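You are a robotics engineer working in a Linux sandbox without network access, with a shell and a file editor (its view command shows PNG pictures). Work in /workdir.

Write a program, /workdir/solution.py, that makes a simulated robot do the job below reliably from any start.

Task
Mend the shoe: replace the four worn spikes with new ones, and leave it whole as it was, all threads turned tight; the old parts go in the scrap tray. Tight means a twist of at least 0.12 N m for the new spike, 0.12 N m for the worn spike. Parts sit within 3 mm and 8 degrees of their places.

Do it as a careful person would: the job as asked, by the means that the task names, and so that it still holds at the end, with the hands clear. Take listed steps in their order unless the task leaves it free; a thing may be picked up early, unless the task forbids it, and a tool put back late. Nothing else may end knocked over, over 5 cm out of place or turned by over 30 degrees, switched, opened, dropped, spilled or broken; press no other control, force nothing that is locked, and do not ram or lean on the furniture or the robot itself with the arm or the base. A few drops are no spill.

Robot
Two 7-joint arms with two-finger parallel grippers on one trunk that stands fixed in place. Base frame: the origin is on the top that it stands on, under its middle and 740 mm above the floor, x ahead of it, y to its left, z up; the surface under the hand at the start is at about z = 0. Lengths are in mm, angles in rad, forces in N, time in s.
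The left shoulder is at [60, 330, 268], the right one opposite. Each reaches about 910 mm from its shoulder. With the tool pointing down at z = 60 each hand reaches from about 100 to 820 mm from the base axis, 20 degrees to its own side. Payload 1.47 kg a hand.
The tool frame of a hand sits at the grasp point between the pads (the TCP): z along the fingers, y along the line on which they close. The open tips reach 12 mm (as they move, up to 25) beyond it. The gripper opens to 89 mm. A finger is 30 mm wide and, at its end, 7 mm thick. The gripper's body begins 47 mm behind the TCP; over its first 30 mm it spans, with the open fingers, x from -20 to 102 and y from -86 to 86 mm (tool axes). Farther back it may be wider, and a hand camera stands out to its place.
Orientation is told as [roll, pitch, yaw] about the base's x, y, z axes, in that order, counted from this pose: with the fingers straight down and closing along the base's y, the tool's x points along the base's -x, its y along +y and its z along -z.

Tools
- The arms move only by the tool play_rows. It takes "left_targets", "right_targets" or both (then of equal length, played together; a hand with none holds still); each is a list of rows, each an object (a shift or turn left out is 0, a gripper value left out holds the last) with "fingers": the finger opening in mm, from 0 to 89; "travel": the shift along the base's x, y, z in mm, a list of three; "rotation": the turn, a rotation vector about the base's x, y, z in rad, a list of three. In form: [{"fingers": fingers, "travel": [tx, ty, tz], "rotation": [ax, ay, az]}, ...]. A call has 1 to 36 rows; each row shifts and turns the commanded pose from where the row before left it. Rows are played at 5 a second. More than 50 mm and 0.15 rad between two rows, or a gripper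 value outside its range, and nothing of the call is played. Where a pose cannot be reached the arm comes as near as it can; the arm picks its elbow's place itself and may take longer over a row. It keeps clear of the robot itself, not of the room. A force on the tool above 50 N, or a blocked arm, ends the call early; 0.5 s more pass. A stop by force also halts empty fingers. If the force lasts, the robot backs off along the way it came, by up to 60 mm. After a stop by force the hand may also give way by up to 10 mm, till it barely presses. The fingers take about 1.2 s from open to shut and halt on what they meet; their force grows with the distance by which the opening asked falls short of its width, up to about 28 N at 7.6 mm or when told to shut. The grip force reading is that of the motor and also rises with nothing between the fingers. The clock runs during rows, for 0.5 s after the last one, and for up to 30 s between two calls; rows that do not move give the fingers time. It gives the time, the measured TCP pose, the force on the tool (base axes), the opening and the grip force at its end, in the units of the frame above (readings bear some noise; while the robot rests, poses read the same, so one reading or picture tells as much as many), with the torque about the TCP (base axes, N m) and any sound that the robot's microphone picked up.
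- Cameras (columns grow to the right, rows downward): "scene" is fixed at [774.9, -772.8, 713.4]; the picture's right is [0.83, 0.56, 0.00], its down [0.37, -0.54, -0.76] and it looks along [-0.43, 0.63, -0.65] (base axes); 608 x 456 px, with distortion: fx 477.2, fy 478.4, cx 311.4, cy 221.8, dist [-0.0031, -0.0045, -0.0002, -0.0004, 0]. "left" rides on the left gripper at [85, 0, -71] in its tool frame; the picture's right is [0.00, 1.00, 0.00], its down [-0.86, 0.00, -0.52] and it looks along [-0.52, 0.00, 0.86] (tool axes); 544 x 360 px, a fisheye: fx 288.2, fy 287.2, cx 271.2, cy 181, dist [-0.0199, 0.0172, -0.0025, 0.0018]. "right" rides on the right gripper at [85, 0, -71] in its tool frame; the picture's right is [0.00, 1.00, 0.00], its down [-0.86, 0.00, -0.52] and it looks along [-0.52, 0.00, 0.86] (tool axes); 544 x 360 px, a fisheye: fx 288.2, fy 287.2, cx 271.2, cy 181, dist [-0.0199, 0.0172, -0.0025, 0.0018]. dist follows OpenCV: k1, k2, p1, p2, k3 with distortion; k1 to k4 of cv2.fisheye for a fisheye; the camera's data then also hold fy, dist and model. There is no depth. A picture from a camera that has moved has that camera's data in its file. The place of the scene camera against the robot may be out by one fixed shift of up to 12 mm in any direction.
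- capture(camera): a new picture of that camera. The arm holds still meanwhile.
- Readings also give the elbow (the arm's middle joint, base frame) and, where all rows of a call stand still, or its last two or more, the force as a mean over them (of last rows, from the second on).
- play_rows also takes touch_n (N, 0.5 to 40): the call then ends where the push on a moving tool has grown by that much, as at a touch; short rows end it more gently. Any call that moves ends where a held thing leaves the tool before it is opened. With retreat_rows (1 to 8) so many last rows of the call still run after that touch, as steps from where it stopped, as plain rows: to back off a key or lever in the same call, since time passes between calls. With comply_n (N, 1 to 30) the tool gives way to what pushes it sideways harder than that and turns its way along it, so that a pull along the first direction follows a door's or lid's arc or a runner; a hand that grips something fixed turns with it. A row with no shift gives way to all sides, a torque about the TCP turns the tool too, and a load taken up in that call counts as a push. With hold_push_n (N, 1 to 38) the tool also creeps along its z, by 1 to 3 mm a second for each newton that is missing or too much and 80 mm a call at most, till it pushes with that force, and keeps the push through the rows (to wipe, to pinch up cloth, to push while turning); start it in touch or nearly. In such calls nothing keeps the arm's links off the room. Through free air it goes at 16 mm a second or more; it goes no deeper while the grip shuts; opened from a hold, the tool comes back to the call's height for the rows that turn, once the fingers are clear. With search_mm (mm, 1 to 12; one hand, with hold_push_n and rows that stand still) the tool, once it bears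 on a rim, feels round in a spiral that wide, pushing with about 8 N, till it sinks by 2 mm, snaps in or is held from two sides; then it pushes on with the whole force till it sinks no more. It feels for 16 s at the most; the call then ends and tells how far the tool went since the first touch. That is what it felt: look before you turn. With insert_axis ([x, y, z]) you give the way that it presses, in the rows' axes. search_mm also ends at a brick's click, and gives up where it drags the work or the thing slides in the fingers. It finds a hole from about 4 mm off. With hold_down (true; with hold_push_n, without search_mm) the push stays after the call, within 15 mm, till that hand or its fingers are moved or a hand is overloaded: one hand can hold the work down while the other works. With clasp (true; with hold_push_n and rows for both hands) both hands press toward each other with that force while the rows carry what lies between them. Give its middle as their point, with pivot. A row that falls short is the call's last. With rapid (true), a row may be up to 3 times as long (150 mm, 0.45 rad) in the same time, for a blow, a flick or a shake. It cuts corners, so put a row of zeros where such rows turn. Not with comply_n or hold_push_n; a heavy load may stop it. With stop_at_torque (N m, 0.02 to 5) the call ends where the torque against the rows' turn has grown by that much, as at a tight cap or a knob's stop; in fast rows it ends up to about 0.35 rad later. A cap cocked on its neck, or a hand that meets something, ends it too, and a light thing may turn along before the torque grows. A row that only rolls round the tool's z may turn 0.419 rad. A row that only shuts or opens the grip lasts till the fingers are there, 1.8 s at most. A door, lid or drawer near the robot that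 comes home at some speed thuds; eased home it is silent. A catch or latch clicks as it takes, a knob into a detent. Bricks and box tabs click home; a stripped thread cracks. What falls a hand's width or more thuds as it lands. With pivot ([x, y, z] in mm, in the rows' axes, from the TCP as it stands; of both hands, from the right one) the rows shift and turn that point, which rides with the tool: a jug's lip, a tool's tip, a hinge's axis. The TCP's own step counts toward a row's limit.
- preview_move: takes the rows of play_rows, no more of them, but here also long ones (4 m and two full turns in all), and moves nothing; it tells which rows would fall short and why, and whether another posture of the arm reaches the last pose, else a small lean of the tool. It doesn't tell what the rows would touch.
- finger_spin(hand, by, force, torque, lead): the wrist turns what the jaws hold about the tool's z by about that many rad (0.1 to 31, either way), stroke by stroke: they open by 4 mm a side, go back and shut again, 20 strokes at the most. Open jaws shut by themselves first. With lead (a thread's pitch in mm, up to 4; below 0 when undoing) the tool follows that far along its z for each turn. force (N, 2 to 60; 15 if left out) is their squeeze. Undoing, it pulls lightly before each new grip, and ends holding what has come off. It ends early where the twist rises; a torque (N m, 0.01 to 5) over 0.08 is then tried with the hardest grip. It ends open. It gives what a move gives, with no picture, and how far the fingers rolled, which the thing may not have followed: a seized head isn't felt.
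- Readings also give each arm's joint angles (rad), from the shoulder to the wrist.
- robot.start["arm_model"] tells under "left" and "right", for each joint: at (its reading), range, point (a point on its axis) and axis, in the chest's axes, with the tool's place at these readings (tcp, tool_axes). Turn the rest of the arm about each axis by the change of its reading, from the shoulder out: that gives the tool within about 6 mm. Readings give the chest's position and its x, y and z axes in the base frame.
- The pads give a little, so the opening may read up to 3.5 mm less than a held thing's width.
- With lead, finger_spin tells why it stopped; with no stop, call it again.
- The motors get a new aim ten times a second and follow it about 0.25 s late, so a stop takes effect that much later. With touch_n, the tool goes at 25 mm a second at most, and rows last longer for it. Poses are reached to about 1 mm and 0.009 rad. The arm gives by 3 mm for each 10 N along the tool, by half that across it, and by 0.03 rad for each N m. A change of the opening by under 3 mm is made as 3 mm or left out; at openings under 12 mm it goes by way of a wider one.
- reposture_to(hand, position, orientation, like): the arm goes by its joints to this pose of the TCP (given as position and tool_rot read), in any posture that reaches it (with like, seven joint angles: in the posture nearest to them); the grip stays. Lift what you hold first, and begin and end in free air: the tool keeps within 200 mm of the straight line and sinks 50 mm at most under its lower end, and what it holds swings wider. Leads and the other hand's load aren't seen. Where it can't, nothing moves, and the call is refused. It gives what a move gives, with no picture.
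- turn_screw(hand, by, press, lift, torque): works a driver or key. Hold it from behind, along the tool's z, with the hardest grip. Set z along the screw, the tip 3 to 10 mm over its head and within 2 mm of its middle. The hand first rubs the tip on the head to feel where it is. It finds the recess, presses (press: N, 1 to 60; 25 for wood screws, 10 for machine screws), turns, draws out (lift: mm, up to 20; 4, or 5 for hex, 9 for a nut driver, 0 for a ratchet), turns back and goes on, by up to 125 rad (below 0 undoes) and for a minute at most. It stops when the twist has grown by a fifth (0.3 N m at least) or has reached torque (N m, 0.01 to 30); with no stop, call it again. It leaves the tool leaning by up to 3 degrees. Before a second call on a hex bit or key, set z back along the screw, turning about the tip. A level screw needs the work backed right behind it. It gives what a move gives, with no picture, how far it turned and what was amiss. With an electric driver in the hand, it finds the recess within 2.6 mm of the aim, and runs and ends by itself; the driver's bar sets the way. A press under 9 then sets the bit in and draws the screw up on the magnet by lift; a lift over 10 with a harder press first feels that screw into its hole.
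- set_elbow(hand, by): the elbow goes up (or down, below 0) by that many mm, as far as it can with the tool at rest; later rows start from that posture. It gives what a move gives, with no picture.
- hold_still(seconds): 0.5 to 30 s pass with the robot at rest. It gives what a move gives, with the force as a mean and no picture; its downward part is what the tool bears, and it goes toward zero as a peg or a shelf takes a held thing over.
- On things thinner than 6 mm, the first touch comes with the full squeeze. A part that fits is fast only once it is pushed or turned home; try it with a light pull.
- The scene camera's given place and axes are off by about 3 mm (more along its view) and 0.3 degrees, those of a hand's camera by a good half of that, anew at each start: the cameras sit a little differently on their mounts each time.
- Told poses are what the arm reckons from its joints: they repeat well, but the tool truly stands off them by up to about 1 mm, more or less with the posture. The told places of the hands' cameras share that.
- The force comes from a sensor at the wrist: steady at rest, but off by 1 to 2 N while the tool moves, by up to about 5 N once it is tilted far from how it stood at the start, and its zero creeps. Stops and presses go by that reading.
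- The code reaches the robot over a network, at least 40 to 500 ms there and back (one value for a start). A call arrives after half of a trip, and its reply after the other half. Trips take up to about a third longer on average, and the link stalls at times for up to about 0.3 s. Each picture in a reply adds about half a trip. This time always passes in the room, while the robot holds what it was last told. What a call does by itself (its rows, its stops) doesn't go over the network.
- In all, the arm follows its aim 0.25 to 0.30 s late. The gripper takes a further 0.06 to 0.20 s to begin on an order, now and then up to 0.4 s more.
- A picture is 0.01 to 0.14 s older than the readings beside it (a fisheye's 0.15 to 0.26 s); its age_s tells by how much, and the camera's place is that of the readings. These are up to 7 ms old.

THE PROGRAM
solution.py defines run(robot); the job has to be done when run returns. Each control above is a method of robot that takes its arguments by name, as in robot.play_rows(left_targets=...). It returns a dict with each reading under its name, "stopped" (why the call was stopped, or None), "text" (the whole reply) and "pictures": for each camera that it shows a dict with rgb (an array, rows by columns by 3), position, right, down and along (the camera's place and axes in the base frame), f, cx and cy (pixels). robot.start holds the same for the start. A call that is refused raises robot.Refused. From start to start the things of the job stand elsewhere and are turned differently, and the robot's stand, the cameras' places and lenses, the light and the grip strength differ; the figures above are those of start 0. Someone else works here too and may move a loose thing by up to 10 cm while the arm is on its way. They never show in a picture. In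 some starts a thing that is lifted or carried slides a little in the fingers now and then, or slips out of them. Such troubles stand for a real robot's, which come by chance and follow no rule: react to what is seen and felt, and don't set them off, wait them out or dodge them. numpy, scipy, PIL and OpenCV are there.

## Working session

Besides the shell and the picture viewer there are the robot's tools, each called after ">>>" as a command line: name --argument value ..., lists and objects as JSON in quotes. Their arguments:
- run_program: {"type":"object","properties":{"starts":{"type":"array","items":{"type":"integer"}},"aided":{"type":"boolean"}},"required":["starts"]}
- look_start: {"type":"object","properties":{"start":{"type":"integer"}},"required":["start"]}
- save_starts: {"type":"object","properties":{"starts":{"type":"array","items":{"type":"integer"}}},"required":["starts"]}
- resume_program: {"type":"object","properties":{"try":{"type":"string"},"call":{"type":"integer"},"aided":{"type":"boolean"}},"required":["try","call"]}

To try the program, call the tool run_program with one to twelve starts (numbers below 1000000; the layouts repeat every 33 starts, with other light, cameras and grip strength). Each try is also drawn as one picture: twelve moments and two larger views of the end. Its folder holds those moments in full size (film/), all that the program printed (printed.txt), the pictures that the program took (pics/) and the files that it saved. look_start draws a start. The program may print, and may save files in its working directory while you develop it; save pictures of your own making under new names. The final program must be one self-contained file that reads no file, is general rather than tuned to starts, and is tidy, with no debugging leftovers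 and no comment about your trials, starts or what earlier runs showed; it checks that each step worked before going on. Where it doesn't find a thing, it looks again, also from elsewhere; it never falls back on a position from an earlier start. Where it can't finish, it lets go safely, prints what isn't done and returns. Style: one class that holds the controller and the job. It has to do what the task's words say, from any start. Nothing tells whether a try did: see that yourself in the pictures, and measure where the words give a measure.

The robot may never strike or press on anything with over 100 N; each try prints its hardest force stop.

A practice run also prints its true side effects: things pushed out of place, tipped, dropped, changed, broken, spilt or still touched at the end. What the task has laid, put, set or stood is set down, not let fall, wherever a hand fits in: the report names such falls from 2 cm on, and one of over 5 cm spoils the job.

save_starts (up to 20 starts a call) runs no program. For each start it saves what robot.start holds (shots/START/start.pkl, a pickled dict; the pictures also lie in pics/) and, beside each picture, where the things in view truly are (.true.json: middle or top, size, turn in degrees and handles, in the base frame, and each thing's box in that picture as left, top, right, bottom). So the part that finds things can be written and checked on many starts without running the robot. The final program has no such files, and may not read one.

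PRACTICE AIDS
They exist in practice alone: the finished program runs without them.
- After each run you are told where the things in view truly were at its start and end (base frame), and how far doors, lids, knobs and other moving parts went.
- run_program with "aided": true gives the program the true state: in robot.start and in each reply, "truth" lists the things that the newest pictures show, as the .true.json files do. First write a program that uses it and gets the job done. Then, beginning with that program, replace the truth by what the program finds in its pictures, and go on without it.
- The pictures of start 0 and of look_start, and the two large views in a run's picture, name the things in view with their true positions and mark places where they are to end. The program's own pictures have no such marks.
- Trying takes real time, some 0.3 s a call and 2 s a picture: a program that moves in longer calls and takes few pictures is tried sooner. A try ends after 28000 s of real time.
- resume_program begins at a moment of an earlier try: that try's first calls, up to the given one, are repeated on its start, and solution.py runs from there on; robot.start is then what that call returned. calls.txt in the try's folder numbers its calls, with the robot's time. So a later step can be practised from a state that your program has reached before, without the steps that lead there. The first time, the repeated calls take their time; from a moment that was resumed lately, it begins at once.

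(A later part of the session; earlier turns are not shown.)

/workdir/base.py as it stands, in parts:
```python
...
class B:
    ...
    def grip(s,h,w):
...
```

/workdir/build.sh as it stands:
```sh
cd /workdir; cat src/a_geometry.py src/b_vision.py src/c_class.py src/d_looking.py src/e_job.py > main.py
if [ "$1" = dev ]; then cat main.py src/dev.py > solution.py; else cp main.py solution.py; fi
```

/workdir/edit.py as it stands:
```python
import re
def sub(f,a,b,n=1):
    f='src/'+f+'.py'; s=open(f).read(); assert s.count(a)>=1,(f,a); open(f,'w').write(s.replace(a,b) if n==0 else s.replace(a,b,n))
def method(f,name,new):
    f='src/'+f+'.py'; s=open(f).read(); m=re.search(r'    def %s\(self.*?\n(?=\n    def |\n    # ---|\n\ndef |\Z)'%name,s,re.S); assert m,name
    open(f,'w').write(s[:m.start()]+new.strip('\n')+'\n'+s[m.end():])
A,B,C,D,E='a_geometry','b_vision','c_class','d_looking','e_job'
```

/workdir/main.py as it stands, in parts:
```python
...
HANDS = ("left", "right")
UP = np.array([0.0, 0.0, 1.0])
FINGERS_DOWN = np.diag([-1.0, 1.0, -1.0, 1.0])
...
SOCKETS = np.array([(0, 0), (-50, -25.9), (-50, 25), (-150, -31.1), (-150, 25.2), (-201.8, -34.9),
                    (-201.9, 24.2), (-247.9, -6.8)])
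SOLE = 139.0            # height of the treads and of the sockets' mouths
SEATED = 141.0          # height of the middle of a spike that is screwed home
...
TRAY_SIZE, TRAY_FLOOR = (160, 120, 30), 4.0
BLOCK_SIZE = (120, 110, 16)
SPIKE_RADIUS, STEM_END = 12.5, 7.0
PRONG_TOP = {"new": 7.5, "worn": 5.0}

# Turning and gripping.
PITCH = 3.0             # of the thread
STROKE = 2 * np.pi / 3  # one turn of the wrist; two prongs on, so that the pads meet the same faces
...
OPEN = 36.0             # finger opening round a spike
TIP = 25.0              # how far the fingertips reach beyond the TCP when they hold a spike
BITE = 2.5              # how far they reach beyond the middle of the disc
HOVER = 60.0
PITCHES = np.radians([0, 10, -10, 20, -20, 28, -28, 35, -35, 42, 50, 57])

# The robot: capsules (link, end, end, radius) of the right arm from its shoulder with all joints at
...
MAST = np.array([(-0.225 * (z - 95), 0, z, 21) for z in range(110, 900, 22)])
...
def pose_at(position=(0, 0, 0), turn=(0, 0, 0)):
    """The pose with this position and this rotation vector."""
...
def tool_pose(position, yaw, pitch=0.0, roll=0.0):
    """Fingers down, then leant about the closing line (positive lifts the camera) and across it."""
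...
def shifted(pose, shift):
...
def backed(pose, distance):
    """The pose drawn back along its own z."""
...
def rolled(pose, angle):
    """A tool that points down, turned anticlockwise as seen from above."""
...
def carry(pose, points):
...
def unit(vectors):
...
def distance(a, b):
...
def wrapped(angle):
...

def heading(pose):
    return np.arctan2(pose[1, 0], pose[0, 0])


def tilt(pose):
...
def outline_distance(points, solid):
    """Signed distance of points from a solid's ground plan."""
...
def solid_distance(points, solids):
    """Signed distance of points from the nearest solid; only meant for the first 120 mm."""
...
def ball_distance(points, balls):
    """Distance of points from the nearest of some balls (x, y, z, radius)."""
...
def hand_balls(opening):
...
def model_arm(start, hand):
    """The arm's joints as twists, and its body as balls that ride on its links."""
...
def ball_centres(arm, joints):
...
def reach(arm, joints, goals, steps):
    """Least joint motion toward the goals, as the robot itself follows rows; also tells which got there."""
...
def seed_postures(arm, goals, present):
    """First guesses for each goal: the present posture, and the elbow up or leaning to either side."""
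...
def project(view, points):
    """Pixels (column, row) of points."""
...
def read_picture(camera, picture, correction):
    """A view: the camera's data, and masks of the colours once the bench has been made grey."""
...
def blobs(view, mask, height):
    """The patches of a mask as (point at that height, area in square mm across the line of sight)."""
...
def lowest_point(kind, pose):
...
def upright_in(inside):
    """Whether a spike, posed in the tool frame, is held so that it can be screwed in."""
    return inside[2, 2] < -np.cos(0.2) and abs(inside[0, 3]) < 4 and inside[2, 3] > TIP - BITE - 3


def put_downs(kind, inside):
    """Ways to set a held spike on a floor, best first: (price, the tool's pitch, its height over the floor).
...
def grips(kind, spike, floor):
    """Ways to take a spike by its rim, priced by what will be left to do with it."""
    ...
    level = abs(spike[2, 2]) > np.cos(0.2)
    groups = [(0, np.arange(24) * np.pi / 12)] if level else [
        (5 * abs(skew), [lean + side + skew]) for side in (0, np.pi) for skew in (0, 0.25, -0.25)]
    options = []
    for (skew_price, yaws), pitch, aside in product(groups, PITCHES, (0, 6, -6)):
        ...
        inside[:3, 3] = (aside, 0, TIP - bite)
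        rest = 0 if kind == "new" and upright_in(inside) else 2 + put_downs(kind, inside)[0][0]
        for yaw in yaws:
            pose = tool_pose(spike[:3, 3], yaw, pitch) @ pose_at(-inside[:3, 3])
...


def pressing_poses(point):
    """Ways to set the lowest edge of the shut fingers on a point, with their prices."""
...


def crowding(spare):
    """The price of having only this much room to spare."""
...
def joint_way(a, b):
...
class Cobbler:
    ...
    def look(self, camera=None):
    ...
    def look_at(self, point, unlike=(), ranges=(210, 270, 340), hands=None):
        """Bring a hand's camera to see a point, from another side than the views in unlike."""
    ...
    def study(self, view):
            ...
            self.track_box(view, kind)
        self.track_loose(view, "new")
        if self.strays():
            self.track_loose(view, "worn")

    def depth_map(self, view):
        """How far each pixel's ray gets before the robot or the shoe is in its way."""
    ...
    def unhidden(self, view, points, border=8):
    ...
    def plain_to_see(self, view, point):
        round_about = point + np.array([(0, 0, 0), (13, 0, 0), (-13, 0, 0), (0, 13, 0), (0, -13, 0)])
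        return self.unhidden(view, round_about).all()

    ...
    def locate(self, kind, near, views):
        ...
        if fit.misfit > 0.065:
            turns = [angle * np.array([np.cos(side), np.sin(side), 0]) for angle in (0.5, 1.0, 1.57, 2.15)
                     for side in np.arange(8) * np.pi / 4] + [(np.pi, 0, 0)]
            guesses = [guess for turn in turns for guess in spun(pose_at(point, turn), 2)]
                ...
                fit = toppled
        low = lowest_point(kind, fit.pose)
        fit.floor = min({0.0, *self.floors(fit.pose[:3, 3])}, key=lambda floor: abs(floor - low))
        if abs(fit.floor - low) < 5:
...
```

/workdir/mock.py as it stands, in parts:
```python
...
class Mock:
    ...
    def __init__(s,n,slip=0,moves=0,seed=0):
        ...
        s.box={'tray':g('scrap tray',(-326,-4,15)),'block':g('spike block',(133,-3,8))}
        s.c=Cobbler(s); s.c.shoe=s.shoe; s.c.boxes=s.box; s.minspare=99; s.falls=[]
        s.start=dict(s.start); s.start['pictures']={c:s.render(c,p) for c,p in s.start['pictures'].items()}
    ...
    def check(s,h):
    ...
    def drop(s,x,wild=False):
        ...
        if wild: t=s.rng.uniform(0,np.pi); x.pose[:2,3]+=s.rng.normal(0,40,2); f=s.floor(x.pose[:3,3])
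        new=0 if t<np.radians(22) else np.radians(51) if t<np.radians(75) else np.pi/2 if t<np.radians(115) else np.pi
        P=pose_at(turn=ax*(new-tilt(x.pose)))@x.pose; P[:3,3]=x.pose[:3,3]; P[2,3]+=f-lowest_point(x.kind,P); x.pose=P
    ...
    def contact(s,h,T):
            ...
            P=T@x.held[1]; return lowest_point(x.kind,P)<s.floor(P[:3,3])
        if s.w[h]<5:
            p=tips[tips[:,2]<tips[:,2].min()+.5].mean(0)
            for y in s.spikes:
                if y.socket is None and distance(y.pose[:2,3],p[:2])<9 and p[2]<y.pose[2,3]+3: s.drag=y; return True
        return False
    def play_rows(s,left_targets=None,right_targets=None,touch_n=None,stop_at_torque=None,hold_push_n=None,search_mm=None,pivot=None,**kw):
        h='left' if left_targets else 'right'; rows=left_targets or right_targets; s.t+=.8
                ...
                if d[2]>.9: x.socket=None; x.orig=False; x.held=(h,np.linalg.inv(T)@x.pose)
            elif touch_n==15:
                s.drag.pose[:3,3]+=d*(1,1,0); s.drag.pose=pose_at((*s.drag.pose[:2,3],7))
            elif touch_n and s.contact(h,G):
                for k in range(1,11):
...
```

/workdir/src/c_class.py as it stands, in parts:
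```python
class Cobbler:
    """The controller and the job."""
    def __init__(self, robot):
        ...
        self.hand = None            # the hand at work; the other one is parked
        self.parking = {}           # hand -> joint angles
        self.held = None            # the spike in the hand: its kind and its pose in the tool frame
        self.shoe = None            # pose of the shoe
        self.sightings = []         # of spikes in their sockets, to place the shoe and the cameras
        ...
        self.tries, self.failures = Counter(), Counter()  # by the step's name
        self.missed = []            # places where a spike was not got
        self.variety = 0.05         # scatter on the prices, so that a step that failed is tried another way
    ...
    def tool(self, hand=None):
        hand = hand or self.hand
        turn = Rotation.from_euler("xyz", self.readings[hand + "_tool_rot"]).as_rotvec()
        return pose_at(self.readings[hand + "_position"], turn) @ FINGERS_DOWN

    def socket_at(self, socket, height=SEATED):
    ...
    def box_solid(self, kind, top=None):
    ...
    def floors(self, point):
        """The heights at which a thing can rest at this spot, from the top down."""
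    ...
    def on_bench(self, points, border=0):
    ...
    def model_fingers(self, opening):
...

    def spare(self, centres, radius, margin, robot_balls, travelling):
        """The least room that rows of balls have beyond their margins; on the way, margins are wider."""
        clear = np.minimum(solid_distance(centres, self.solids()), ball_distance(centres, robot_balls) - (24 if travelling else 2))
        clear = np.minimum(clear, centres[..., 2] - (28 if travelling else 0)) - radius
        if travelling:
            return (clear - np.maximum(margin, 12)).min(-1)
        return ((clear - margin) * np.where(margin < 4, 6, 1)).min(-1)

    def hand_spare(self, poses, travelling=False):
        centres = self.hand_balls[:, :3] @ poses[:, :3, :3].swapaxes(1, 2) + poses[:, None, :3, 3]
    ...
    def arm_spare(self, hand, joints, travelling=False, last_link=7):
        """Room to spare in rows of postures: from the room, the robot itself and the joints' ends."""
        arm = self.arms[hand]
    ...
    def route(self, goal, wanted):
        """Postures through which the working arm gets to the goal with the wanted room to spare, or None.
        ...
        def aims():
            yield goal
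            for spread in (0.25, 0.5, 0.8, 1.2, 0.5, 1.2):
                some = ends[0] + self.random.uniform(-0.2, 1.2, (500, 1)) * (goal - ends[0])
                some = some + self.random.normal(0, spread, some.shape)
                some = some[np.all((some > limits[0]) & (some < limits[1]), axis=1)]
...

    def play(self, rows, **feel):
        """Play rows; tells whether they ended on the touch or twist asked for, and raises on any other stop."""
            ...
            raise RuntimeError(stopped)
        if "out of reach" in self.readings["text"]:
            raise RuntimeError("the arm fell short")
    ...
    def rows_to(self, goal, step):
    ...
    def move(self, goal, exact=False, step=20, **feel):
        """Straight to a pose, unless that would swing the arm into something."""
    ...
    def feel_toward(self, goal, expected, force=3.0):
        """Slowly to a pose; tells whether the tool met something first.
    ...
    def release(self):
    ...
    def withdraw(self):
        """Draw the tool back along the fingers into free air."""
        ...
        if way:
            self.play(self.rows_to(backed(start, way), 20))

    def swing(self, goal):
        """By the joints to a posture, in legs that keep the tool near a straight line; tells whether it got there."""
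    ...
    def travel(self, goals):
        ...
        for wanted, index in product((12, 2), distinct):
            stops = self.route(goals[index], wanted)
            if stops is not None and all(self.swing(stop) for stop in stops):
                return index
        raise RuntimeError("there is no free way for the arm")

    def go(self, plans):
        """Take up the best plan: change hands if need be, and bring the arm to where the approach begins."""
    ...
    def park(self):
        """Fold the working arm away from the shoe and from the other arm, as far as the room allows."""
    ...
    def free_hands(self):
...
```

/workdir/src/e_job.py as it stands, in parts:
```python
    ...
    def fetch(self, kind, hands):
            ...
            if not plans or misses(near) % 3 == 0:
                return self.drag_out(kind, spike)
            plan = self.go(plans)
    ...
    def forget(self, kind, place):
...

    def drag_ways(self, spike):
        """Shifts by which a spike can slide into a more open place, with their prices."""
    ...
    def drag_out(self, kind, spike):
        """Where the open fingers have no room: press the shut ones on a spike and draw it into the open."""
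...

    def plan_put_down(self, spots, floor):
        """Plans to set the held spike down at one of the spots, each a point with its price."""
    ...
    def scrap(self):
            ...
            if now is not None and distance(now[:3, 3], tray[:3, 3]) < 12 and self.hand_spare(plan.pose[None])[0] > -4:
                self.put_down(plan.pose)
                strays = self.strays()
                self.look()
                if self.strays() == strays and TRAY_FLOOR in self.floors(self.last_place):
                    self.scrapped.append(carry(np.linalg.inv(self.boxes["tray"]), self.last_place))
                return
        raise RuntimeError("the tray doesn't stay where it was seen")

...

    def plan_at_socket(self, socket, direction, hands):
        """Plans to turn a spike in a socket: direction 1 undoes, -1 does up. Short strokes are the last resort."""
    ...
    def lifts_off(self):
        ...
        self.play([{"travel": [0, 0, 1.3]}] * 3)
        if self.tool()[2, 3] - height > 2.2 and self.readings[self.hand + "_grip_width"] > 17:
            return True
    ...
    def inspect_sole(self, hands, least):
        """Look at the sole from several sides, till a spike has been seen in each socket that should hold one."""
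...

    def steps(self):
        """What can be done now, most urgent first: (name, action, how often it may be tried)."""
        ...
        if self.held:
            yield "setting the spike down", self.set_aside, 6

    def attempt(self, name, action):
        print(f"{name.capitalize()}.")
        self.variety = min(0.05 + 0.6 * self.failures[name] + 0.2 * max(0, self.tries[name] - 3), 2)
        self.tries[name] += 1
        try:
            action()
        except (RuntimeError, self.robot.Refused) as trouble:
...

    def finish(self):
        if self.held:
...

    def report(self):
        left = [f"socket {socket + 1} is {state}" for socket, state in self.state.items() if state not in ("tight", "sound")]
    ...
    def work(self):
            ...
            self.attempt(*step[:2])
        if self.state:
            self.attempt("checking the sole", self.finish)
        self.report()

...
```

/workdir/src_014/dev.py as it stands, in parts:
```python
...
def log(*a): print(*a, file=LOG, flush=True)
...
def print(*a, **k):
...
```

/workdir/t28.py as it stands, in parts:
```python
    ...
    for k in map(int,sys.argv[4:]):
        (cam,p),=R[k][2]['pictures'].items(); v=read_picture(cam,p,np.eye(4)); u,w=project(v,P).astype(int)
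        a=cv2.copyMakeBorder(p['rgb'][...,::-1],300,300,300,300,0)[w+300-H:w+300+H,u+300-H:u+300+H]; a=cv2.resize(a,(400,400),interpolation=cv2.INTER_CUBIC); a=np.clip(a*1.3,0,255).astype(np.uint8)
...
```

View /workdir/v/a.png

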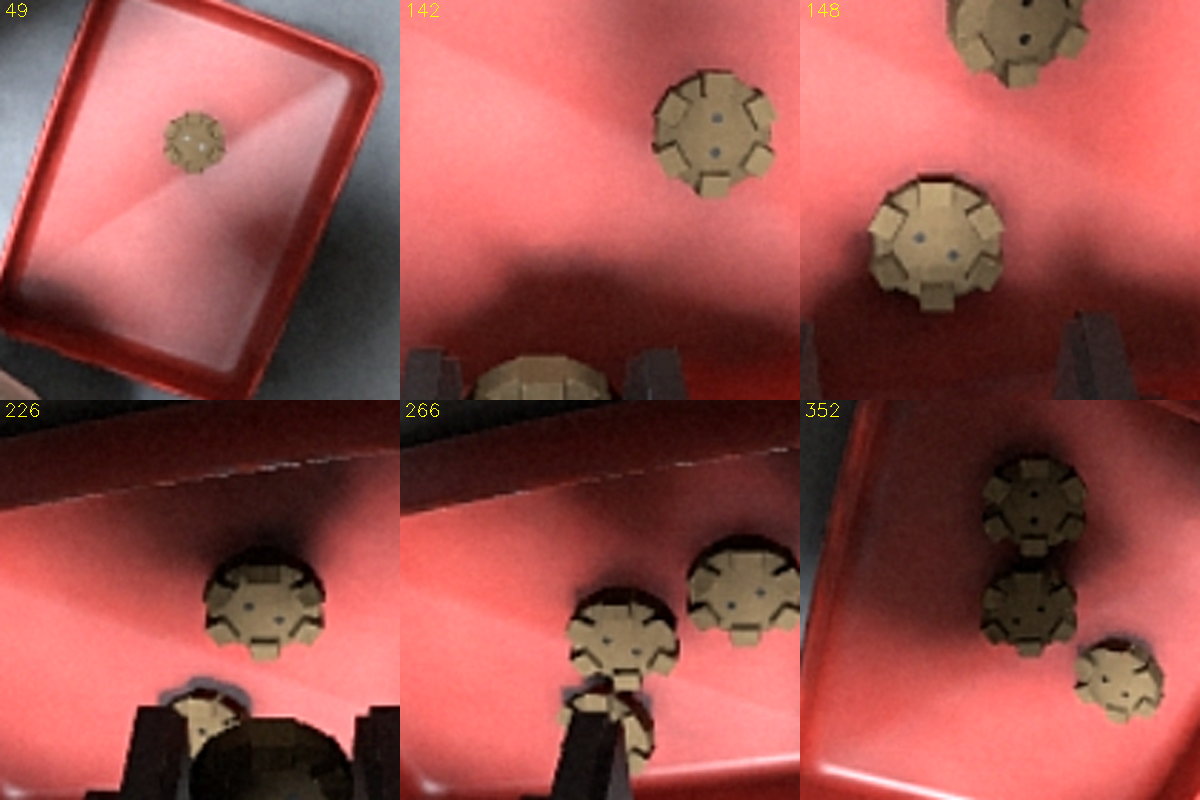

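```bash
cd /workdir && cat > t33.py <<'EOF'
from t28 import *
np.set_printoptions(precision=1,suppress=True,linewidth=200)
R=load('runs/'+sys.argv[1]); arms={h:model_arm(R[0],h) for h in HANDS}
for k in map(int,sys.argv[2:]):
    r=R[k]; kw=r[1]; h=kw.get('hand') or ('left' if 'left_targets' in kw else 'right'); o=HANDS[h=='left']; arm=arms[h]
    q=np.array(r[2][h+'_joint angles']); C=ball_centres(arm,q[None])[0]; O=np.c_[ball_centres(arms[o],np.array([r[2][o+'_joint angles']]))[0],arms[o].radius]
    print(k,h,q,r[2][o+'_joint angles'],kw.get(h+'_targets',[0])[0])
    for nm,B in(('mast',MAST),('other',O)):
        d=ball_distance(C,B)-arm.radius; d[arm.link<2]=999; i=d.argmin(); j=(distance(B[:,:3],C[i])-B[:,3]).argmin()
        print('   ',nm,'%.0f'%d[i],'L',arm.link[i],'r',arm.radius[i],C[i],'to',B[j], arms[o].link[j] if nm=='other' else '')
EOF
python t33.py 015_start22 553 554 555 556 557 559 490; grep -n "^55[0-9] " runs/015_start22/log.txt | cut -c1-200
```

```text
553 left [ 1.5  0.6  0.2  1.8 -0.5  1.3  1.5] [2.494, 0.176, 0.897, 1.724, -0.014, 1.251, -0.403] {'travel': [-4.237932558761152, -4.046543699278288, 8.103419754475475], 'rotation': [0.0, 0.0, 0.0]}
    mast 39 L 4 r 42.0 [ 21.  -49.9 408.2] to [-67.7   0.  396.   21. ] 
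    other 49 L 6 r 46.0 [ -36.8 -217.   263.3] to [  66.1 -322.1  268.2   52. ] 1
554 left [ 1.6  0.6  0.3  1.5 -0.4  1.7  1.4] [2.494, 0.176, 0.897, 1.724, -0.014, 1.251, -0.403] {'travel': [-8.495621711928525, -8.06059647227737, 16.212686274609712], 'rotation': [0.0, 0.0, 0.0]}
    mast 25 L 4 r 42.0 [ -5.6 -38.9 481. ] to [-82.6   0.  462.   21. ] 
    other 17 L 5 r 42.0 [ -16.1 -224.   405.5] to [  39.2 -314.3  415.9   47. ] 2
555 left [ 1.6  0.6  0.3  1.5 -0.4  1.7  1.4] [2.494, 0.176, 0.897, 1.723, -0.014, 1.251, -0.403] {'fingers': 36.0}
    mast 25 L 4 r 42.0 [ -5.5 -38.9 481.3] to [-82.6   0.  462.   21. ] 
    other 17 L 7 r 21.0 [  60.3 -240.9  229.9] to [  66.1 -322.1  268.2   52. ] 1
556 left [ 1.6  0.6  0.3  1.5 -0.4  1.7  1.4] [2.494, 0.176, 0.897, 1.723, -0.014, 1.251, -0.403] {'fingers': 36.0}
    mast 25 L 4 r 42.0 [ -5.5 -38.9 481.3] to [-82.6   0.  462.   21. ] 
    other 17 L 7 r 21.0 [  60.3 -240.9  229.9] to [  66.1 -322.1  268.2   52. ] 1
557 left [ 1.6  0.6  0.3  1.5 -0.4  1.7  1.4] [2.494, 0.176, 0.897, 1.723, -0.014, 1.251, -0.403] {'travel': [-5.650576745014868, -5.395391599037718, 10.804559672633966], 'rotation': [0.0, 0.0, 0.0]}
    mast 26 L 4 r 42.0 [ -5.4 -39.1 481.8] to [-82.6   0.  462.   21. ] 
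    other 16 L 7 r 21.0 [  60.7 -241.6  231.1] to [  66.1 -322.1  268.2   52. ] 1
559 left [ 1.6  0.6  0.3  1.5 -0.4  1.7  1.4] [2.494, 0.176, 0.897, 1.723, -0.014, 1.251, -0.403] {'travel': [-5.650576745014868, -5.395391599037718, 10.804559672633966], 'rotation': [0.0, 0.0, 0.0]}
    mast 26 L 4 r 42.0 [ -5.4 -39.1 481.8] to [-82.6   0.  462.   21. ] 
    other 16 L 7 r 21.0 [  60.7 -241.6  231.1] to [  66.1 -322.1  268.2   52. ] 1
490 left [ 1.4  0.6  0.5  1.6 -0.6  1.6  1.5] [2.496, 0.175, 0.895, 1.724, -0.014, 1.251, -0.403] {'travel': [-6.320343113177586, -5.997728056005315, 12.209853442933518], 'rotation': [0.0, 0.0, 0.0]}
    mast 65 L 4 r 42.0 [ 32.  -71.6 433.4] to [-72.7   0.  418.   21. ] 
    other 12 L 5 r 42.0 [  31.2 -217.4  357.3] to [  44.8 -318.6  376.5   50. ] 2
763:550 fetch>drag_out>feel_toward l 6x{'travel': [0.68, 0.51, -1.07]} {'touch_n': 3.0} t 1024.9 p [118.5, -67.3, 39.7] r [-0.607, 0.164, 2.564] F [-0.2, 0.3, 0.7] Tz 0.01 w 0.0  ["stopped in row 3 (l
764:551 fetch>drag_out l 1x{'travel': [0.0, 0.0, -1.5]}  t 1025.8 p [118.3, -67.7, 39.5] r [-0.607, 0.164, 2.564] F [-0.3, 1.2, 4.8] Tz 0.01 w 0.0  
765:552 fetch>drag_out>move l 19x{'travel': [-2.05, -2.05, 0.0]} {'touch_n': 15} t 1030.3 p [80.6, -105.3, 38.0] r [-0.607, 0.164, 2.564] F [0.1, 0.5, 0.4] Tz 0.01 w 0.0  
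766:553 fetch>drag_out>move l 2x{'travel': [-4.24, -4.05, 8.1]}  t 1031.4 p [72.1, -113.2, 54.7] r [-0.606, 0.166, 2.564] F [-0.1, 0.1, 0.0] Tz 0.02 w 0.0  
767:554 fetch>drag_out>withdraw l 6x{'travel': [-8.5, -8.06, 16.21]}  t 1033.3 p [20.9, -161.3, 151.3] r [-0.607, 0.164, 2.564] F [-0.2, 0.4, 0.1] Tz 0.0 w 0.0  
768:555 fetch>drag_out>release l 1x{'fingers': 36.0}  t 1034.8 p [20.9, -161.4, 151.5] r [-0.607, 0.164, 2.564] F [-0.2, 0.5, 0.1] Tz -0.02 w 36.0  
772:556 back_off>release l 1x{'fingers': 36.0}  t 1051.1 p [20.9, -161.4, 151.5] r [-0.607, 0.164, 2.564] F [-0.1, 0.5, 0.2] Tz -0.01 w 36.0  
773:557 back_off>withdraw l 3x{'travel': [-5.65, -5.4, 10.8]}  t 1052.0 p [21.7, -162.3, 152.5] r [-0.607, 0.164, 2.564] F [-0.1, 0.4, 0.0] Tz 0.0 w 36.0  ['left hand out of reach, approached as far a
775:558 back_off>release l 1x{'fingers': 36.0}  t 1052.9 p [21.6, -162.2, 152.4] r [-0.607, 0.164, 2.564] F [-0.2, 0.4, 0.1] Tz 0.0 w 36.0  
776:559 back_off>withdraw l 3x{'travel': [-5.65, -5.4, 10.8]}  t 1053.8 p [21.6, -162.2, 152.5] r [-0.607, 0.164, 2.564] F [-0.1, 0.4, -0.1] Tz 0.0 w 36.0  ['left hand out of reach, approached as far 
```

```bash
cd /workdir && rm -rf src_015 && cp -r src src_015 && cat > ed5.py <<'EOF'
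from edit import *
# geometry
sub(A,'''HOVER = 60.0
''','''HOVER = 60.0
TIPPED = 0.445          # how far a spike leans when it rests on its stem and its rim
''')
sub(A,'''def heading(pose):''','''def direction(angle):
    return np.array([np.cos(angle), np.sin(angle), 0])


def heading(pose):''')
# gripping
s=open('src/'+B+'.py').read()
a=s.index('def pressing_poses'); b=s.index('def crowding')
s=s[:a]+'''def stands_behind(spot):
    """Ways to stand the shut fingers just off the floor behind a spike, each facing it from one of 24 sides."""
    tip = np.array(list(product(np.linspace(-15, 15, 21), np.linspace(-7, 7, 11), np.linspace(TIP - 21, TIP, 15))))
    options = []
    for step, pitch, roll in product(range(24), PITCHES, (0, 0.25, -0.25, 0.5, -0.5)):
        tool = tool_pose((0, 0, 0), step * np.pi / 12, pitch, roll)
        points = carry(tool, tip)
        lowest = points[:, 2].min()
        for side in (step + 6, step + 18) if roll else range(step, step + 24, 6):
            ahead, across = direction(side * np.pi / 12), direction((side + 6) * np.pi / 12)
            toe, face, overhang = (points[points[:, 2] < lowest + height] for height in (2.5, 6, 11))
            front, middle = (toe @ ahead).max(), ((face @ across).max() + (face @ across).min()) / 2
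            price = 0.4 * abs(pitch) + abs(roll) + 0.04 * ((overhang @ ahead).max() - front)
            for gap, aside in product((2, 0), (0, 3, -3)):
                shift = spot - (front + SPIKE_RADIUS + gap) * ahead + (aside - middle) * across + (3 - lowest) * UP
                options.append(Record(pose=shifted(tool, shift), side=side, price=price + 0.3 * (2 - gap + abs(aside))))
    return options


'''+s[b:]
open('src/'+B+'.py','w').write(s)
sub(B,'-np.cos(0.2) and abs(inside[0, 3]) < 4','-np.cos(0.14) and abs(inside[0, 3]) < 4')
sub(B,'''    groups = [(0, np.arange(24) * np.pi / 12)] if level else [
        (5 * abs(skew), [lean + side + skew]) for side in (0, np.pi) for skew in (0, 0.25, -0.25)]
''','''    skews = np.arange(-5, 7) * np.pi / 12 if tilt(spike) < TIPPED + 0.1 else (0, 0.25, -0.25)
    groups = [(0, np.arange(24) * np.pi / 12)] if level else [
        (min(5 * abs(skew), 1.5), [lean + side + skew]) for side in (0, np.pi) for skew in skews]
''')
sub(B,'''        rest = 0 if kind == "new" and upright_in(inside) else 2 + put_downs(kind, inside)[0][0]
''','''        ready = kind == "new" and upright_in(inside)
        rest = 6 * (np.pi - tilt(inside)) if ready else 2 + put_downs(kind, inside)[0][0]
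''')
# controller
sub(C,'''        self.parking = {}           # hand -> joint angles
''','''        self.parking = {}           # hand -> joint angles
        self.trail = {hand: [] for hand in HANDS}  # the postures through which each arm last travelled
''')
sub(C,'''        self.missed = []''','''        self.checked = False        # whether the work has been looked over since the last step
        self.missed = []''')
method(C,'spare','''
    def spare(self, centres, radius, margin, robot_balls, travelling):
        """The least room that rows of balls have beyond their margins; on the way, margins are wider."""
        room = np.minimum(solid_distance(centres, self.solids()), centres[..., 2] - 28 * travelling) - radius
        own = ball_distance(centres, robot_balls) - radius
        if travelling:
            return np.minimum(room - np.maximum(margin, 12), own - 37).min(-1)
        return np.minimum((room - margin) * np.where(margin < 4, 6, 1), own - 17).min(-1)
''')
method(C,'plan','''
    def plan(self, options, hands, approach=True):
        """Postures for the options, cheapest first; hands maps hands to prices.

        An option has a tool pose and a price, and may list the poses that the tool then goes through.
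        With approach, the tool has to come to its pose out of free air, straight along the fingers.
        """
        if not options:
            return []
        spare = self.hand_spare(np.array([option.pose for option in options]), not approach)
        prices = [option.price for option in options] + crowding(spare) + self.variety * self.random.random(len(spare))
        order = [index for index in np.argsort(prices) if spare[index] >= 0]
        plans = []
        for first in range(0, len(order), 24):
            batch = order[first:first + 24]
            paths = np.array([[options[index].pose, *getattr(options[index], "then", ())] for index in batch])
            for hand, extra in hands.items():
                extra += 1.5 * (hand != self.hand)
                if plans and min(plan.price for plan in plans) < prices[batch[0]] + extra + 1.0:
                    continue
                for row, entry, price in zip(*self.postures(hand, paths, approach)):
                    price += prices[batch[row]] + extra
                    plans.append(Record(**{**vars(options[batch[row]]), "price": price}, hand=hand, entry=entry))
        return sorted(plans, key=lambda plan: plan.price)
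''')
method(C,'postures','''
    def postures(self, hand, paths, approach):
        """Which paths of poses the hand can follow, the postures in free air to start from, and their prices."""
        arm, present, poses = self.arms[hand], self.joints(hand), paths[:, 0]
        seeds = seed_postures(arm, poses, present)
        index = np.repeat(np.arange(len(poses)), seeds.shape[1])
        joints, reached = reach(arm, seeds.reshape(-1, 7), poses[index], 22)
        joints = wrapped(joints)
        kept = reached & np.all((joints > arm.limits[0]) & (joints < arm.limits[1]), axis=1)
        if not kept.any():
            return (), (), ()
        index, joints = index[kept], joints[kept]
        spare = self.arm_spare(hand, joints, not approach)

        def follow(joints, rows, goals):
            moved, reached = reach(arm, joints[rows], goals, 2)
            smooth = np.abs(moved - joints[rows])[:, :6].max(1) < 0.25
            spare[rows] = np.minimum(spare[rows], np.where(reached & smooth, self.arm_spare(hand, moved), -1))
            joints[rows] = moved

        onward = joints.copy()
        for step in range(1, paths.shape[1]):
            rows = np.flatnonzero(spare >= 0)
            if len(rows):
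                follow(onward, rows, paths[index[rows], step])
        confined = np.full(len(index), approach)
        for back in range(20, 221, 20):
            rows = np.flatnonzero((spare >= 0) & confined)
            if len(rows):
                follow(joints, rows, backed(poses[index[rows]], back))
                if back >= HOVER:
                    confined[rows] = self.arm_spare(hand, joints[rows], True) < (6 if back < 140 else 0)
        kept = (spare >= 0) & ~confined
        return index[kept], joints[kept], crowding(spare[kept]) + 0.3 * joint_way(present, joints[kept])
''')
sub(C,'''            yield goal
''','''            yield goal
            for posture in self.trail[hand][::-1]:
                yield from (posture, posture)
''')
sub(C,'''            stops = self.route(goals[index], wanted)
            if stops is not None and all(self.swing(stop) for stop in stops):
                return index
''','''            start, stops = self.joints(self.hand), self.route(goals[index], wanted)
            if stops is not None and all(self.swing(stop) for stop in stops):
                self.trail[self.hand] = [start, *stops]
                return index
''')
sub(C,'''    def play(self, rows, **feel):''','''    def play(self, rows, all_the_way=True, **feel):''')
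sub(C,'''        if "out of reach" in self.readings["text"]:''','''        if all_the_way and "out of reach" in self.readings["text"]:''')
sub(C,'''            self.play(self.rows_to(backed(start, way), 20))''','''            self.play(self.rows_to(backed(start, way), 20), all_the_way=False)''')
# looking
sub(D,'''        self.track_loose(view, "new")
        if self.strays():
            self.track_loose(view, "worn")
''','''        self.track_loose(view, "new")
        self.track_scrap(view)
        if self.strays():
            self.track_loose(view, "worn")
''')
sub(D,'''        round_about = point + np.array([(0, 0, 0), (13, 0, 0), (-13, 0, 0), (0, 13, 0), (0, -13, 0)])
        return self.unhidden(view, round_about).all()''','''        return self.unhidden(view, point + ROUND_ABOUT).all()''')
sub(A,'''PRONG_TOP = {"new": 7.5, "worn": 5.0}
''','''PRONG_TOP = {"new": 7.5, "worn": 5.0}
ROUND_ABOUT = np.array([(0, 0, 0), (13, 0, 0), (-13, 0, 0), (0, 13, 0), (0, -13, 0)])
''')
method(D,'track_loose','''
    def spikes_about(self, view, kind):
        """The spikes of one kind in a view that are neither in the shoe nor in the hand, as (point, floor)."""
        origin = view.pose[:3, 3]
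        taken = [self.socket_at(socket) for socket in range(len(SOCKETS)) if self.state.get(socket) != "empty"]
        taken += [(self.tool() @ self.held.inside)[:3, 3]] if self.held else []
        share = lambda floor: (origin[2] - floor - STEM_END) / (origin[2] - STEM_END)
        for point, area in blobs(view, view.masks[kind], STEM_END):
            way = unit(point - origin)
            if way[2] > -0.35 or np.linalg.norm(np.cross(taken - origin, way), axis=1).min() < 18:
                continue
            floor = next(floor for floor in (SOLE, BLOCK_SIZE[2], TRAY_FLOOR, 0.0)
                         if floor in self.floors(origin + share(floor) * (point - origin)))
            point, area = origin + share(floor) * (point - origin), area * share(floor) ** 2
            if 150 < area < 1300 and self.on_bench(point) and self.unhidden(view, point[None], 0)[0]:
                yield point, floor

    def track_loose(self, view, kind):
        """Renew the list of spikes of one kind that lie about; worn ones have the colour of the block."""
        off_block = lambda point: all(outline_distance(point, solid) > 5 for solid in self.box_solid("block"))
        found = [point for point, floor in self.spikes_about(view, kind)
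                 if kind == "new" or floor != TRAY_FLOOR and off_block(point)]
        self.loose[kind] = found + [old for old in self.loose[kind] if not self.plain_to_see(view, old)
                                    and all(distance(old, point) > 28 for point in found)]

    def track_scrap(self, view):
        """Renew the list of worn spikes that lie in the tray."""
        def gone(point):
            sight = view.pose[:3, 3] - point
            if np.linalg.norm(sight) > 450 or unit(sight)[2] < 0.6 or not self.plain_to_see(view, point):
                return False
            columns, rows = project(view, point + ROUND_ABOUT).astype(int).T
            return not view.masks["worn"][rows, columns].any()

        tray = self.boxes["tray"]
        if tray is None:
            return
        self.scrapped = [spot for spot in self.scrapped if not gone(carry(tray, spot))]
        for point, floor in self.spikes_about(view, "worn"):
            spot = carry(np.linalg.inv(tray), point)
            if (floor == TRAY_FLOOR and self.strays() and self.plain_to_see(view, point)
                    and all(distance(spot, other) > 20 for other in self.scrapped)):
                self.scrapped.append(spot)
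''')
sub(D,'''            turns = [angle * np.array([np.cos(side), np.sin(side), 0]) for angle in (0.5, 1.0, 1.57, 2.15)
''','''            turns = [angle * direction(side) for angle in (TIPPED, 1.0, 1.57, 2.15)
''')
sub(D,'''        low = lowest_point(kind, fit.pose)
''','''        if tilt(fit.pose) < 1.5 * TIPPED:  # so near to upright, it either stands or rests on its rim
            excess = tilt(fit.pose) - TIPPED * round(tilt(fit.pose) / TIPPED)
            righting = pose_at(turn=excess * unit(np.cross(fit.pose[:3, 2], UP) + 1e-9))
            fit.pose[:3, :3] = righting[:3, :3] @ fit.pose[:3, :3]
        low = lowest_point(kind, fit.pose)
''')
# job
sub(E,'return self.drag_out(kind, spike)','return self.shove(kind, spike)')
s=open('src/'+E+'.py').read()
a=s.index('    def drag_ways'); b=s.index('    def plan_put_down')
s=s[:a]+'''    def ways_out(self, spike):
        """Shifts by which a spike can slide, for each of 24 directions, priced by the room to grip it afterwards."""
        centre, solids = spike.pose[:3, 3], self.solids()
        kerbs = solids[(solids[:, 7] > spike.floor + 1) & (solids[:, 6] < spike.floor + 15)]
        standing = pose_at((*centre[:2], spike.floor + STEM_END))
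        poses = np.array([grip.pose for grip in grips("new", standing, spike.floor)])
        ways = [[] for _ in range(24)]
        for side, length in product(range(24), (20, 35, 50)):
            way = length * direction(side * np.pi / 12)
            track = np.linspace(centre, centre + way, 10)
            clear = np.min([outline_distance(track, kerb) for kerb in kerbs], axis=0)
            if (clear.min() > min(clear[0], SPIKE_RADIUS) - 3 and self.on_bench(track[-1], 40)
                    and spike.floor in self.floors(track[-1])):
                share = np.clip(self.hand_spare(shifted(poses, way)) / 10 + 0.2, 0, 1).mean()
                ways[side].append((way, -2 * np.log(share + 0.001)))
        return ways

    def plan_shove(self, spike):
        ways = self.ways_out(spike)
        stands = stands_behind(np.append(spike.pose[:2, 3], spike.floor))
        self.model_fingers(0)
        spare = self.hand_spare(np.array([stand.pose for stand in stands]))
        options = [Record(pose=shifted(stand.pose, 14 * UP), way=way, price=stand.price + price + abs(skew),
                          then=[shifted(stand.pose, share * way) for share in (0, 1 / 3, 2 / 3, 1)])
                   for stand, room in zip(stands, spare) if room >= 0
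                   for skew in (0, 1, -1) for way, price in ways[(stand.side + skew) % 24]]
        options = sorted(options, key=lambda option: option.price)[:20000]
        if options:
            spare = self.hand_spare(np.array([option.then[-1] for option in options]))
            options = [option for option, room in zip(options, spare) if room >= 0]
        plans = self.plan(options, self.free_hands())
        self.model_fingers(OPEN)
        return plans

    def shove(self, kind, spike):
        """Where the open fingers have no room: bring the shut ones down behind a spike and push it into the open."""
        plan = self.go(self.plan_shove(spike))
        entry, centre = self.tool(), spike.pose[:3, 3]
        self.play([{"fingers": 0}])
        self.model_fingers(0)
        self.move(plan.pose, exact=True)
        self.feel_toward(plan.then[0], 9)
        self.move(shifted(self.tool(), plan.way), step=3, touch_n=12)
        self.forget(kind, centre)
        self.last_place = centre + plan.way / 2
        self.loose[kind].append(self.last_place)
        for pose in (shifted(self.tool(), 12 * UP), plan.pose, entry):
            self.move(pose)
        self.release()

'''+s[b:]
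open('src/'+E+'.py','w').write(s)
method(E,'put_down','''
    def put_down(self, pose, leeway=9):
        """Lower the held spike till it touches, at most leeway above the pose; let go, and draw back."""
        self.move(shifted(pose, (leeway + 6) * UP))
        if not self.feel_toward(shifted(pose, -18 * UP), 21):
            raise RuntimeError("the spike met no floor")
        if self.tool()[2, 3] > pose[2, 3] + leeway:
            raise RuntimeError("something is in the way of the spike")
        self.last_place = (self.tool() @ self.held.inside)[:3, 3]
        if self.held.kind == "new":
            self.loose["new"].append(self.last_place)
        self.release()
        self.move(backed(self.tool(), 20))
        self.withdraw()
''')
sub(E,'''                self.put_down(plan.pose)
                strays = self.strays()
                self.look()
                if self.strays() == strays and TRAY_FLOOR in self.floors(self.last_place):
                    self.scrapped.append(carry(np.linalg.inv(self.boxes["tray"]), self.last_place))
                return
''','''                self.put_down(plan.pose, 14)
                self.scrapped.append(carry(np.linalg.inv(now), self.last_place))
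                self.look()
                return
''')
method(E,'plan_at_socket','''
    def plan_at_socket(self, socket, sense, hands):
        """Plans to turn a spike in a socket: sense 1 undoes, -1 does up. Short strokes are the last resort."""
        place = self.socket_at(socket, SEATED + TIP - 0.5)
        poses = np.array([tool_pose(place, yaw) for yaw in np.arange(24) * np.pi / 12])

        def plans(sweep):
            angles = np.linspace(0, sweep, 8)[1:]
            stroke = [rolled(poses, angle) for angle in angles] + [backed(rolled(poses, angle), 15) for angle in angles[::-1]]
            return self.plan([Record(pose=pose, then=then, sweep=sweep, price=0)
                              for pose, then in zip(poses, np.swapaxes(stroke, 0, 1))], hands)

        return plans(sense * STROKE) or plans(sense * STROKE / 2)
''')
sub(E,'''            yield "setting the spike down", self.set_aside, 6
''','''            yield "setting the spike down", self.set_aside, 6
        elif self.state and not self.checked:
            yield "checking the work", self.check, 4
''')
sub(E,'''        self.tries[name] += 1
''','''        self.tries[name] += 1
        self.checked = False
''')
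s=open('src/'+E+'.py').read()
a=s.index('    def finish'); b=s.index('    def report')
s=s[:a]+s[b:]
s=s.replace('''    def steps(self):''','''    def check(self):
        """Look over the tray and the sole, and take the hand clear."""
        if self.boxes["tray"] is not None:
            self.look_at(self.boxes["tray"][:3, 3], ranges=(270, 340))
        self.inspect_sole(self.free_hands(), 1)
        self.park()
        self.checked = True

    def steps(self):''')
s=s.replace('''        if self.state:
            self.attempt("checking the sole", self.finish)
''','')
open('src/'+E+'.py','w').write(s)
EOF
python ed5.py && sh build.sh dev && python - <<'EOF'
s=open('/workdir/mock.py').read()
a=s.index("        if s.w[h]<5:\n"); b=s.index("        return False\n    def play_rows")
s=s[:a]+s[b:]
s=s.replace("""            elif touch_n==15:
                s.drag.pose[:3,3]+=d*(1,1,0); s.drag.pose=pose_at((*s.drag.pose[:2,3],7))
""","""            elif touch_n==12:
                y=min((y for y in s.spikes if y.socket is None),key=lambda y:distance(y.pose[:3,3],carry(T,TIP*UP)))
                y.pose=pose_at((*(y.pose[:3,3]+d)[:2],8),TIPPED*np.cross(d,UP)/np.linalg.norm(d))
""")
s=s.replace("new=0 if t<np.radians(22) else np.radians(51) if t<np.radians(75) else np.pi/2","new=0 if t<np.radians(16) else TIPPED if t<np.radians(65) else np.pi/2")
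s=s.replace("""        s.c=Cobbler(s); s.c.shoe""","""        if n%33==22: s.box['block']=pose_at((277,-242,8),np.radians(-73)*UP)
        s.c=Cobbler(s); s.c.shoe""")
open('/workdir/mock.py','w').write(s)
EOF
cat mockall.sh; (OMP_NUM_THREADS=1 python mock.py 13 26 > o1.txt 2>&1 & OMP_NUM_THREADS=1 python mock.py 22 7; wait; cat o1.txt)
```

```text
cd /workdir; pkill -f mock.py; export OMP_NUM_THREADS=1; cp main.py mock.py cam.py truth.py m/; cd m; out=$1; shift; nohup python mock.py "$@" > ../$out 2>&1 &
22 BAD sim 717s calls 363 pics 96 minclear 9.0 falls [] cpu 87s
       That failed: no hand can get there.
       That failed: no hand can get there.
       That failed: no hand can get there.
       That failed: no hand can get there.
       That failed: no hand can get there.
       That failed: no hand can get there.
       That failed: no hand can get there.
       That failed: no hand can get there.
       That failed: no hand can get there.
       That failed: no hand can get there.
       That failed: no hand can get there.
       That failed: no hand can get there.
       That failed: no hand can get there.
       That failed: no hand can get there.
       That failed: no hand can get there.
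       That failed: no hand can get there.
       That failed: no hand can get there.
       That failed: no hand can get there.
       That failed: no hand can get there.
       That failed: no hand can get there.
     Not done: socket 8 is empty.
7 OK  sim 752s calls 390 pics 46 minclear 9.6 falls [] cpu 36s
13 OK  sim 710s calls 372 pics 41 minclear 8.8 falls [] cpu 29s
26 BAD sim 902s calls 450 pics 92 minclear 6.0 falls [] cpu 111s
       That failed: no hand can get there.
       That failed: no hand can get there.
       That failed: no hand can get there.
       That failed: no hand can get there.
       That failed: no hand can get there.
       That failed: no hand can get there.
       That failed: no hand can get there.
       That failed: no hand can get there.
       That failed: no hand can get there.
       That failed: no hand can get there.
       That failed: no hand can get there.
       That failed: no hand can get there.
     Not done: socket 8 is empty.
```

```bash
cd /workdir && cat > t34.py <<'EOF'
from t30 import *
def why(c,hand,o):
    arm=c.arms[hand]; path=np.array([o.pose,*o.then]); seeds=seed_postures(arm,path[:1],c.joints(hand))[0]
    q,ok=reach(arm,seeds,np.repeat(path[:1],len(seeds),0),22); q=wrapped(q); ok&=np.all((q>arm.limits[0])&(q<arm.limits[1]),1)
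    if not ok.any(): return None
    best=None
    for j in q[ok]:
        a=j[None]; s=[c.arm_spare(hand,a)[0]]
        for g in path[1:]: a=reach(arm,a,g[None],3)[0]; s.append(c.arm_spare(hand,a)[0])
        a=j[None]; b=[];t=[]
        for back in range(20,221,20): a=reach(arm,a,backed(o.pose,back)[None],3)[0]; b.append(c.arm_spare(hand,a)[0]); t.append(c.arm_spare(hand,a,True)[0])
        if best is None or min(s)>best[0]: best=(min(s),np.round(b),np.round(t),j)
    return best
for n in map(int,sys.argv[1:]):
    m,c,x=setup(n); hd=heading(m.shoe); c.target=x.pose[:3,3]; spike=Record(pose=x.pose,floor=0.)
    got=[]; old=c.plan; c.plan=lambda o,h:(got.extend(o),old(o,h))[1]
    t=time.time(); P=c.plan_shove(spike); print(n,'options',len(got),'plans',len(P),'%.1fs'%(time.time()-t))
    c.model_fingers(0); sp=c.hand_spare(np.array([o.pose for o in got])); got=[o for o,s in zip(got,sp) if s>=0]; print('raised ok',len(got))
    res=[]
    for o in got[::max(1,len(got)//150)]:
        for h in HANDS:
            r=why(c,h,o)
            if r: res.append((r[0],h,o,r))
    res.sort(key=lambda r:-r[0])
    for s,h,o,r in res[:7]:
        z=-o.pose[:3,2]; print('  %.0f'%s,h,'lean %.0f to %.0f'%(np.degrees(np.arccos(z[2])),np.degrees(wrapped(np.arctan2(z[1],z[0])-hd))),'way %.0f %.0f'%(np.degrees(wrapped(np.arctan2(o.way[1],o.way[0])-hd)),np.linalg.norm(o.way)),'price %.1f'%o.price,r[1].astype(int),r[2].astype(int))
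EOF
OMP_NUM_THREADS=1 python t34.py 22 26 13
```

```text
22 options 88 plans 0 2.5s
raised ok 88
  2 left lean 35 to -35 way 165 20 price 16.7 [  9   4 -10 -26 -40 -50 -55 -65 -69 -73 -91] [ -11  -16  -30  -46  -60  -70  -75  -85  -89  -93 -111]
  2 left lean 35 to -35 way -180 20 price 15.7 [  7   2 -11 -27 -42 -53 -58 -70 -74 -77 -91] [ -13  -18  -31  -47  -62  -73  -78  -90  -94  -97 -111]
  1 left lean 35 to -35 way 165 20 price 17.3 [ 10   6  -9 -24 -38 -48 -54 -64 -69 -71 -90] [ -10  -14  -29  -44  -58  -68  -74  -84  -89  -91 -110]
  0 left lean 35 to -35 way -180 20 price 16.3 [  8   4  -9 -26 -40 -51 -57 -68 -73 -77 -90] [ -12  -16  -29  -46  -60  -71  -77  -88  -93  -97 -110]
  0 left lean 35 to -35 way 165 20 price 15.8 [  8   3 -11 -27 -41 -51 -57 -67 -72 -74 -91] [ -12  -17  -31  -47  -61  -71  -77  -87  -92  -94 -111]
  -2 right lean 35 to -35 way 165 20 price 17.3 [-21 -52 -52 -50 -49 -49 -53 -69 -62 -62 -73] [-21 -52 -52 -50 -49 -49 -53 -69 -62 -62 -73]
  -5 left lean 50 to -30 way 150 20 price 15.9 [-11 -16 -20 -23 -24 -35 -46 -53 -65 -47 -58] [-31 -36 -40 -43 -44 -55 -66 -73 -85 -67 -78]
26 options 43 plans 53 2.5s
raised ok 43
  9 left lean 40 to -106 way 15 20 price 16.8 [  7   2  -3  -6 -13 -19 -24 -29 -35 -43 -49] [-13 -18 -23 -26 -33 -39 -44 -49 -55 -63 -69]
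  7 left lean 40 to -106 way 15 20 price 17.4 [  8   2  -3  -6 -12 -19 -23 -29 -34 -42 -48] [-12 -18 -23 -26 -32 -39 -43 -49 -54 -62 -68]
  5 left lean 45 to -99 way 45 20 price 16.8 [ 22  19  19  23  24   8  -9 -25 -39 -50 -54] [ -6  -1  -1   3   4 -12 -29 -45 -59 -70 -74]
  5 left lean 45 to -114 way -150 35 price 13.2 [  8   7  10   6  -2 -10 -17 -22 -25 -28 -29] [-12 -13 -10 -14 -22 -30 -37 -42 -45 -48 -49]
  5 left lean 45 to -114 way -150 20 price 17.3 [  8   7  10   6  -2 -10 -17 -22 -25 -28 -29] [-12 -13 -10 -14 -22 -30 -37 -42 -45 -48 -49]
  5 left lean 45 to -114 way -150 50 price 9.8 [  7   6   8  10   1  -7 -16 -22 -26 -30 -30] [-13 -14 -12 -10 -19 -27 -36 -42 -46 -50 -50]
  5 left lean 45 to -114 way -150 35 price 12.6 [  7   6   8   8   0  -8 -15 -20 -24 -27 -27] [-13 -14 -12 -12 -20 -28 -35 -40 -44 -47 -47]
13 options 184 plans 133 1.9s
raised ok 184
  12 left lean 44 to 49 way -75 20 price 15.5 [37 51 54 54 54 54 54 54 54 54 52] [-6  8 23 37 51 54 54 54 49 39 32]
  12 right lean 44 to 49 way -75 20 price 15.5 [37 45 46 47 48 49 50 52 53 54 54] [-6  8 23 37 48 49 50 52 53 54 54]
  12 left lean 45 to 69 way -75 20 price 16.8 [35 49 54 54 54 54 54 53 40 26 13] [-6  8 22 37 51 54 54 53 40 26 13]
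  12 right lean 45 to 69 way -75 20 price 16.8 [35 49 51 52 54 54 54 53 40 27 13] [-6  8 22 37 51 54 54 53 40 27 13]
  11 left lean 44 to 49 way -75 20 price 16.4 [37 52 54 54 54 54 54 54 54 54 50] [-6  8 23 37 51 54 54 54 47 37 30]
  11 right lean 44 to 49 way -75 20 price 16.4 [37 45 46 47 48 49 51 52 53 54 54] [-6  8 23 37 48 49 51 52 53 54 54]
  11 left lean 44 to 49 way -75 20 price 17.0 [36 51 54 54 54 54 54 54 54 54 48] [-6  8 23 37 51 54 54 54 46 36 28]
```

```bash
cd /workdir && cat > t35.py <<'EOF'
# hand model over scene pictures in which the hand is seen best
from t28 import *
import glob
C=[]
for d in sorted(glob.glob('runs/01[45]_*')):
    R=load(d); last=R[0]
    for k,r in enumerate(R[1:],1):
        if r[0]=='refused': continue
        if r[0]!='capture': last=r[2]; continue
        (cam,p),=r[2]['pictures'].items()
        for h in HANDS:
            if h==cam: continue
            T=pose_at(last[h+'_position'],Rotation.from_euler('xyz',last[h+'_tool_rot']).as_rotvec())@FINGERS_DOWN
            o=np.array(p['position']); mid=carry(T,(0,0,-60)); w=unit(mid-o)
            if w@p['along']>.8: C.append((distance(mid,o),abs(w@T[:3,0]),d,k,h,T,p,cam,last[h+'_grip_width']))
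ims=[];seen=[]
for key in (lambda c:c[0]/(c[1]**3+1e-3),lambda c:c[0]/(abs(unit(c[5][:3,3]-c[6]['position'])@c[5][:3,1])**3+1e-3)):
  n=0
  for far,face,d,k,h,T,p,cam,w in sorted(C,key=key):
    if any(distance(T[:3,3],s)<30 for s in seen): continue
    seen.append(T[:3,3]); v=read_picture(cam,p,np.eye(4)); u,vv=project(v,carry(T,(0,0,-60))).astype(int); H=int(130*p['f']/far); S=520/(2*H)
    a=cv2.copyMakeBorder(p['rgb'][...,::-1],400,400,400,400,0)[vv+400-H:vv+400+H,u+400-H:u+400+H]; a=cv2.resize(a,(520,520),interpolation=cv2.INTER_CUBIC); a=np.clip((a/255.)**.6*255,0,255).astype(np.uint8)
    m=np.zeros((520,520),np.uint8)
    for b in hand_balls(w):
        c=carry(T,b[:3]); x=(project(v,c)-(u-H,vv-H)+.5)*S; cv2.circle(m,tuple(x.astype(int).tolist()),int(b[3]*p['f']/distance(c,v.pose[:3,3])*S),1,-1)
    cv2.drawContours(a,cv2.findContours(m,cv2.RETR_LIST,cv2.CHAIN_APPROX_NONE)[0],-1,(0,255,0),1)
    cv2.putText(a,'%s %d %s w%.0f'%(d[5:],k,cam,w),(4,16),0,.5,(0,255,255),1); ims.append(a); n+=1
    if n==3: break
cv2.imwrite('v/a.png',np.vstack([np.hstack(ims[:3]),np.hstack(ims[3:])]))
EOF
python t35.py
```

```text
(no output)
```

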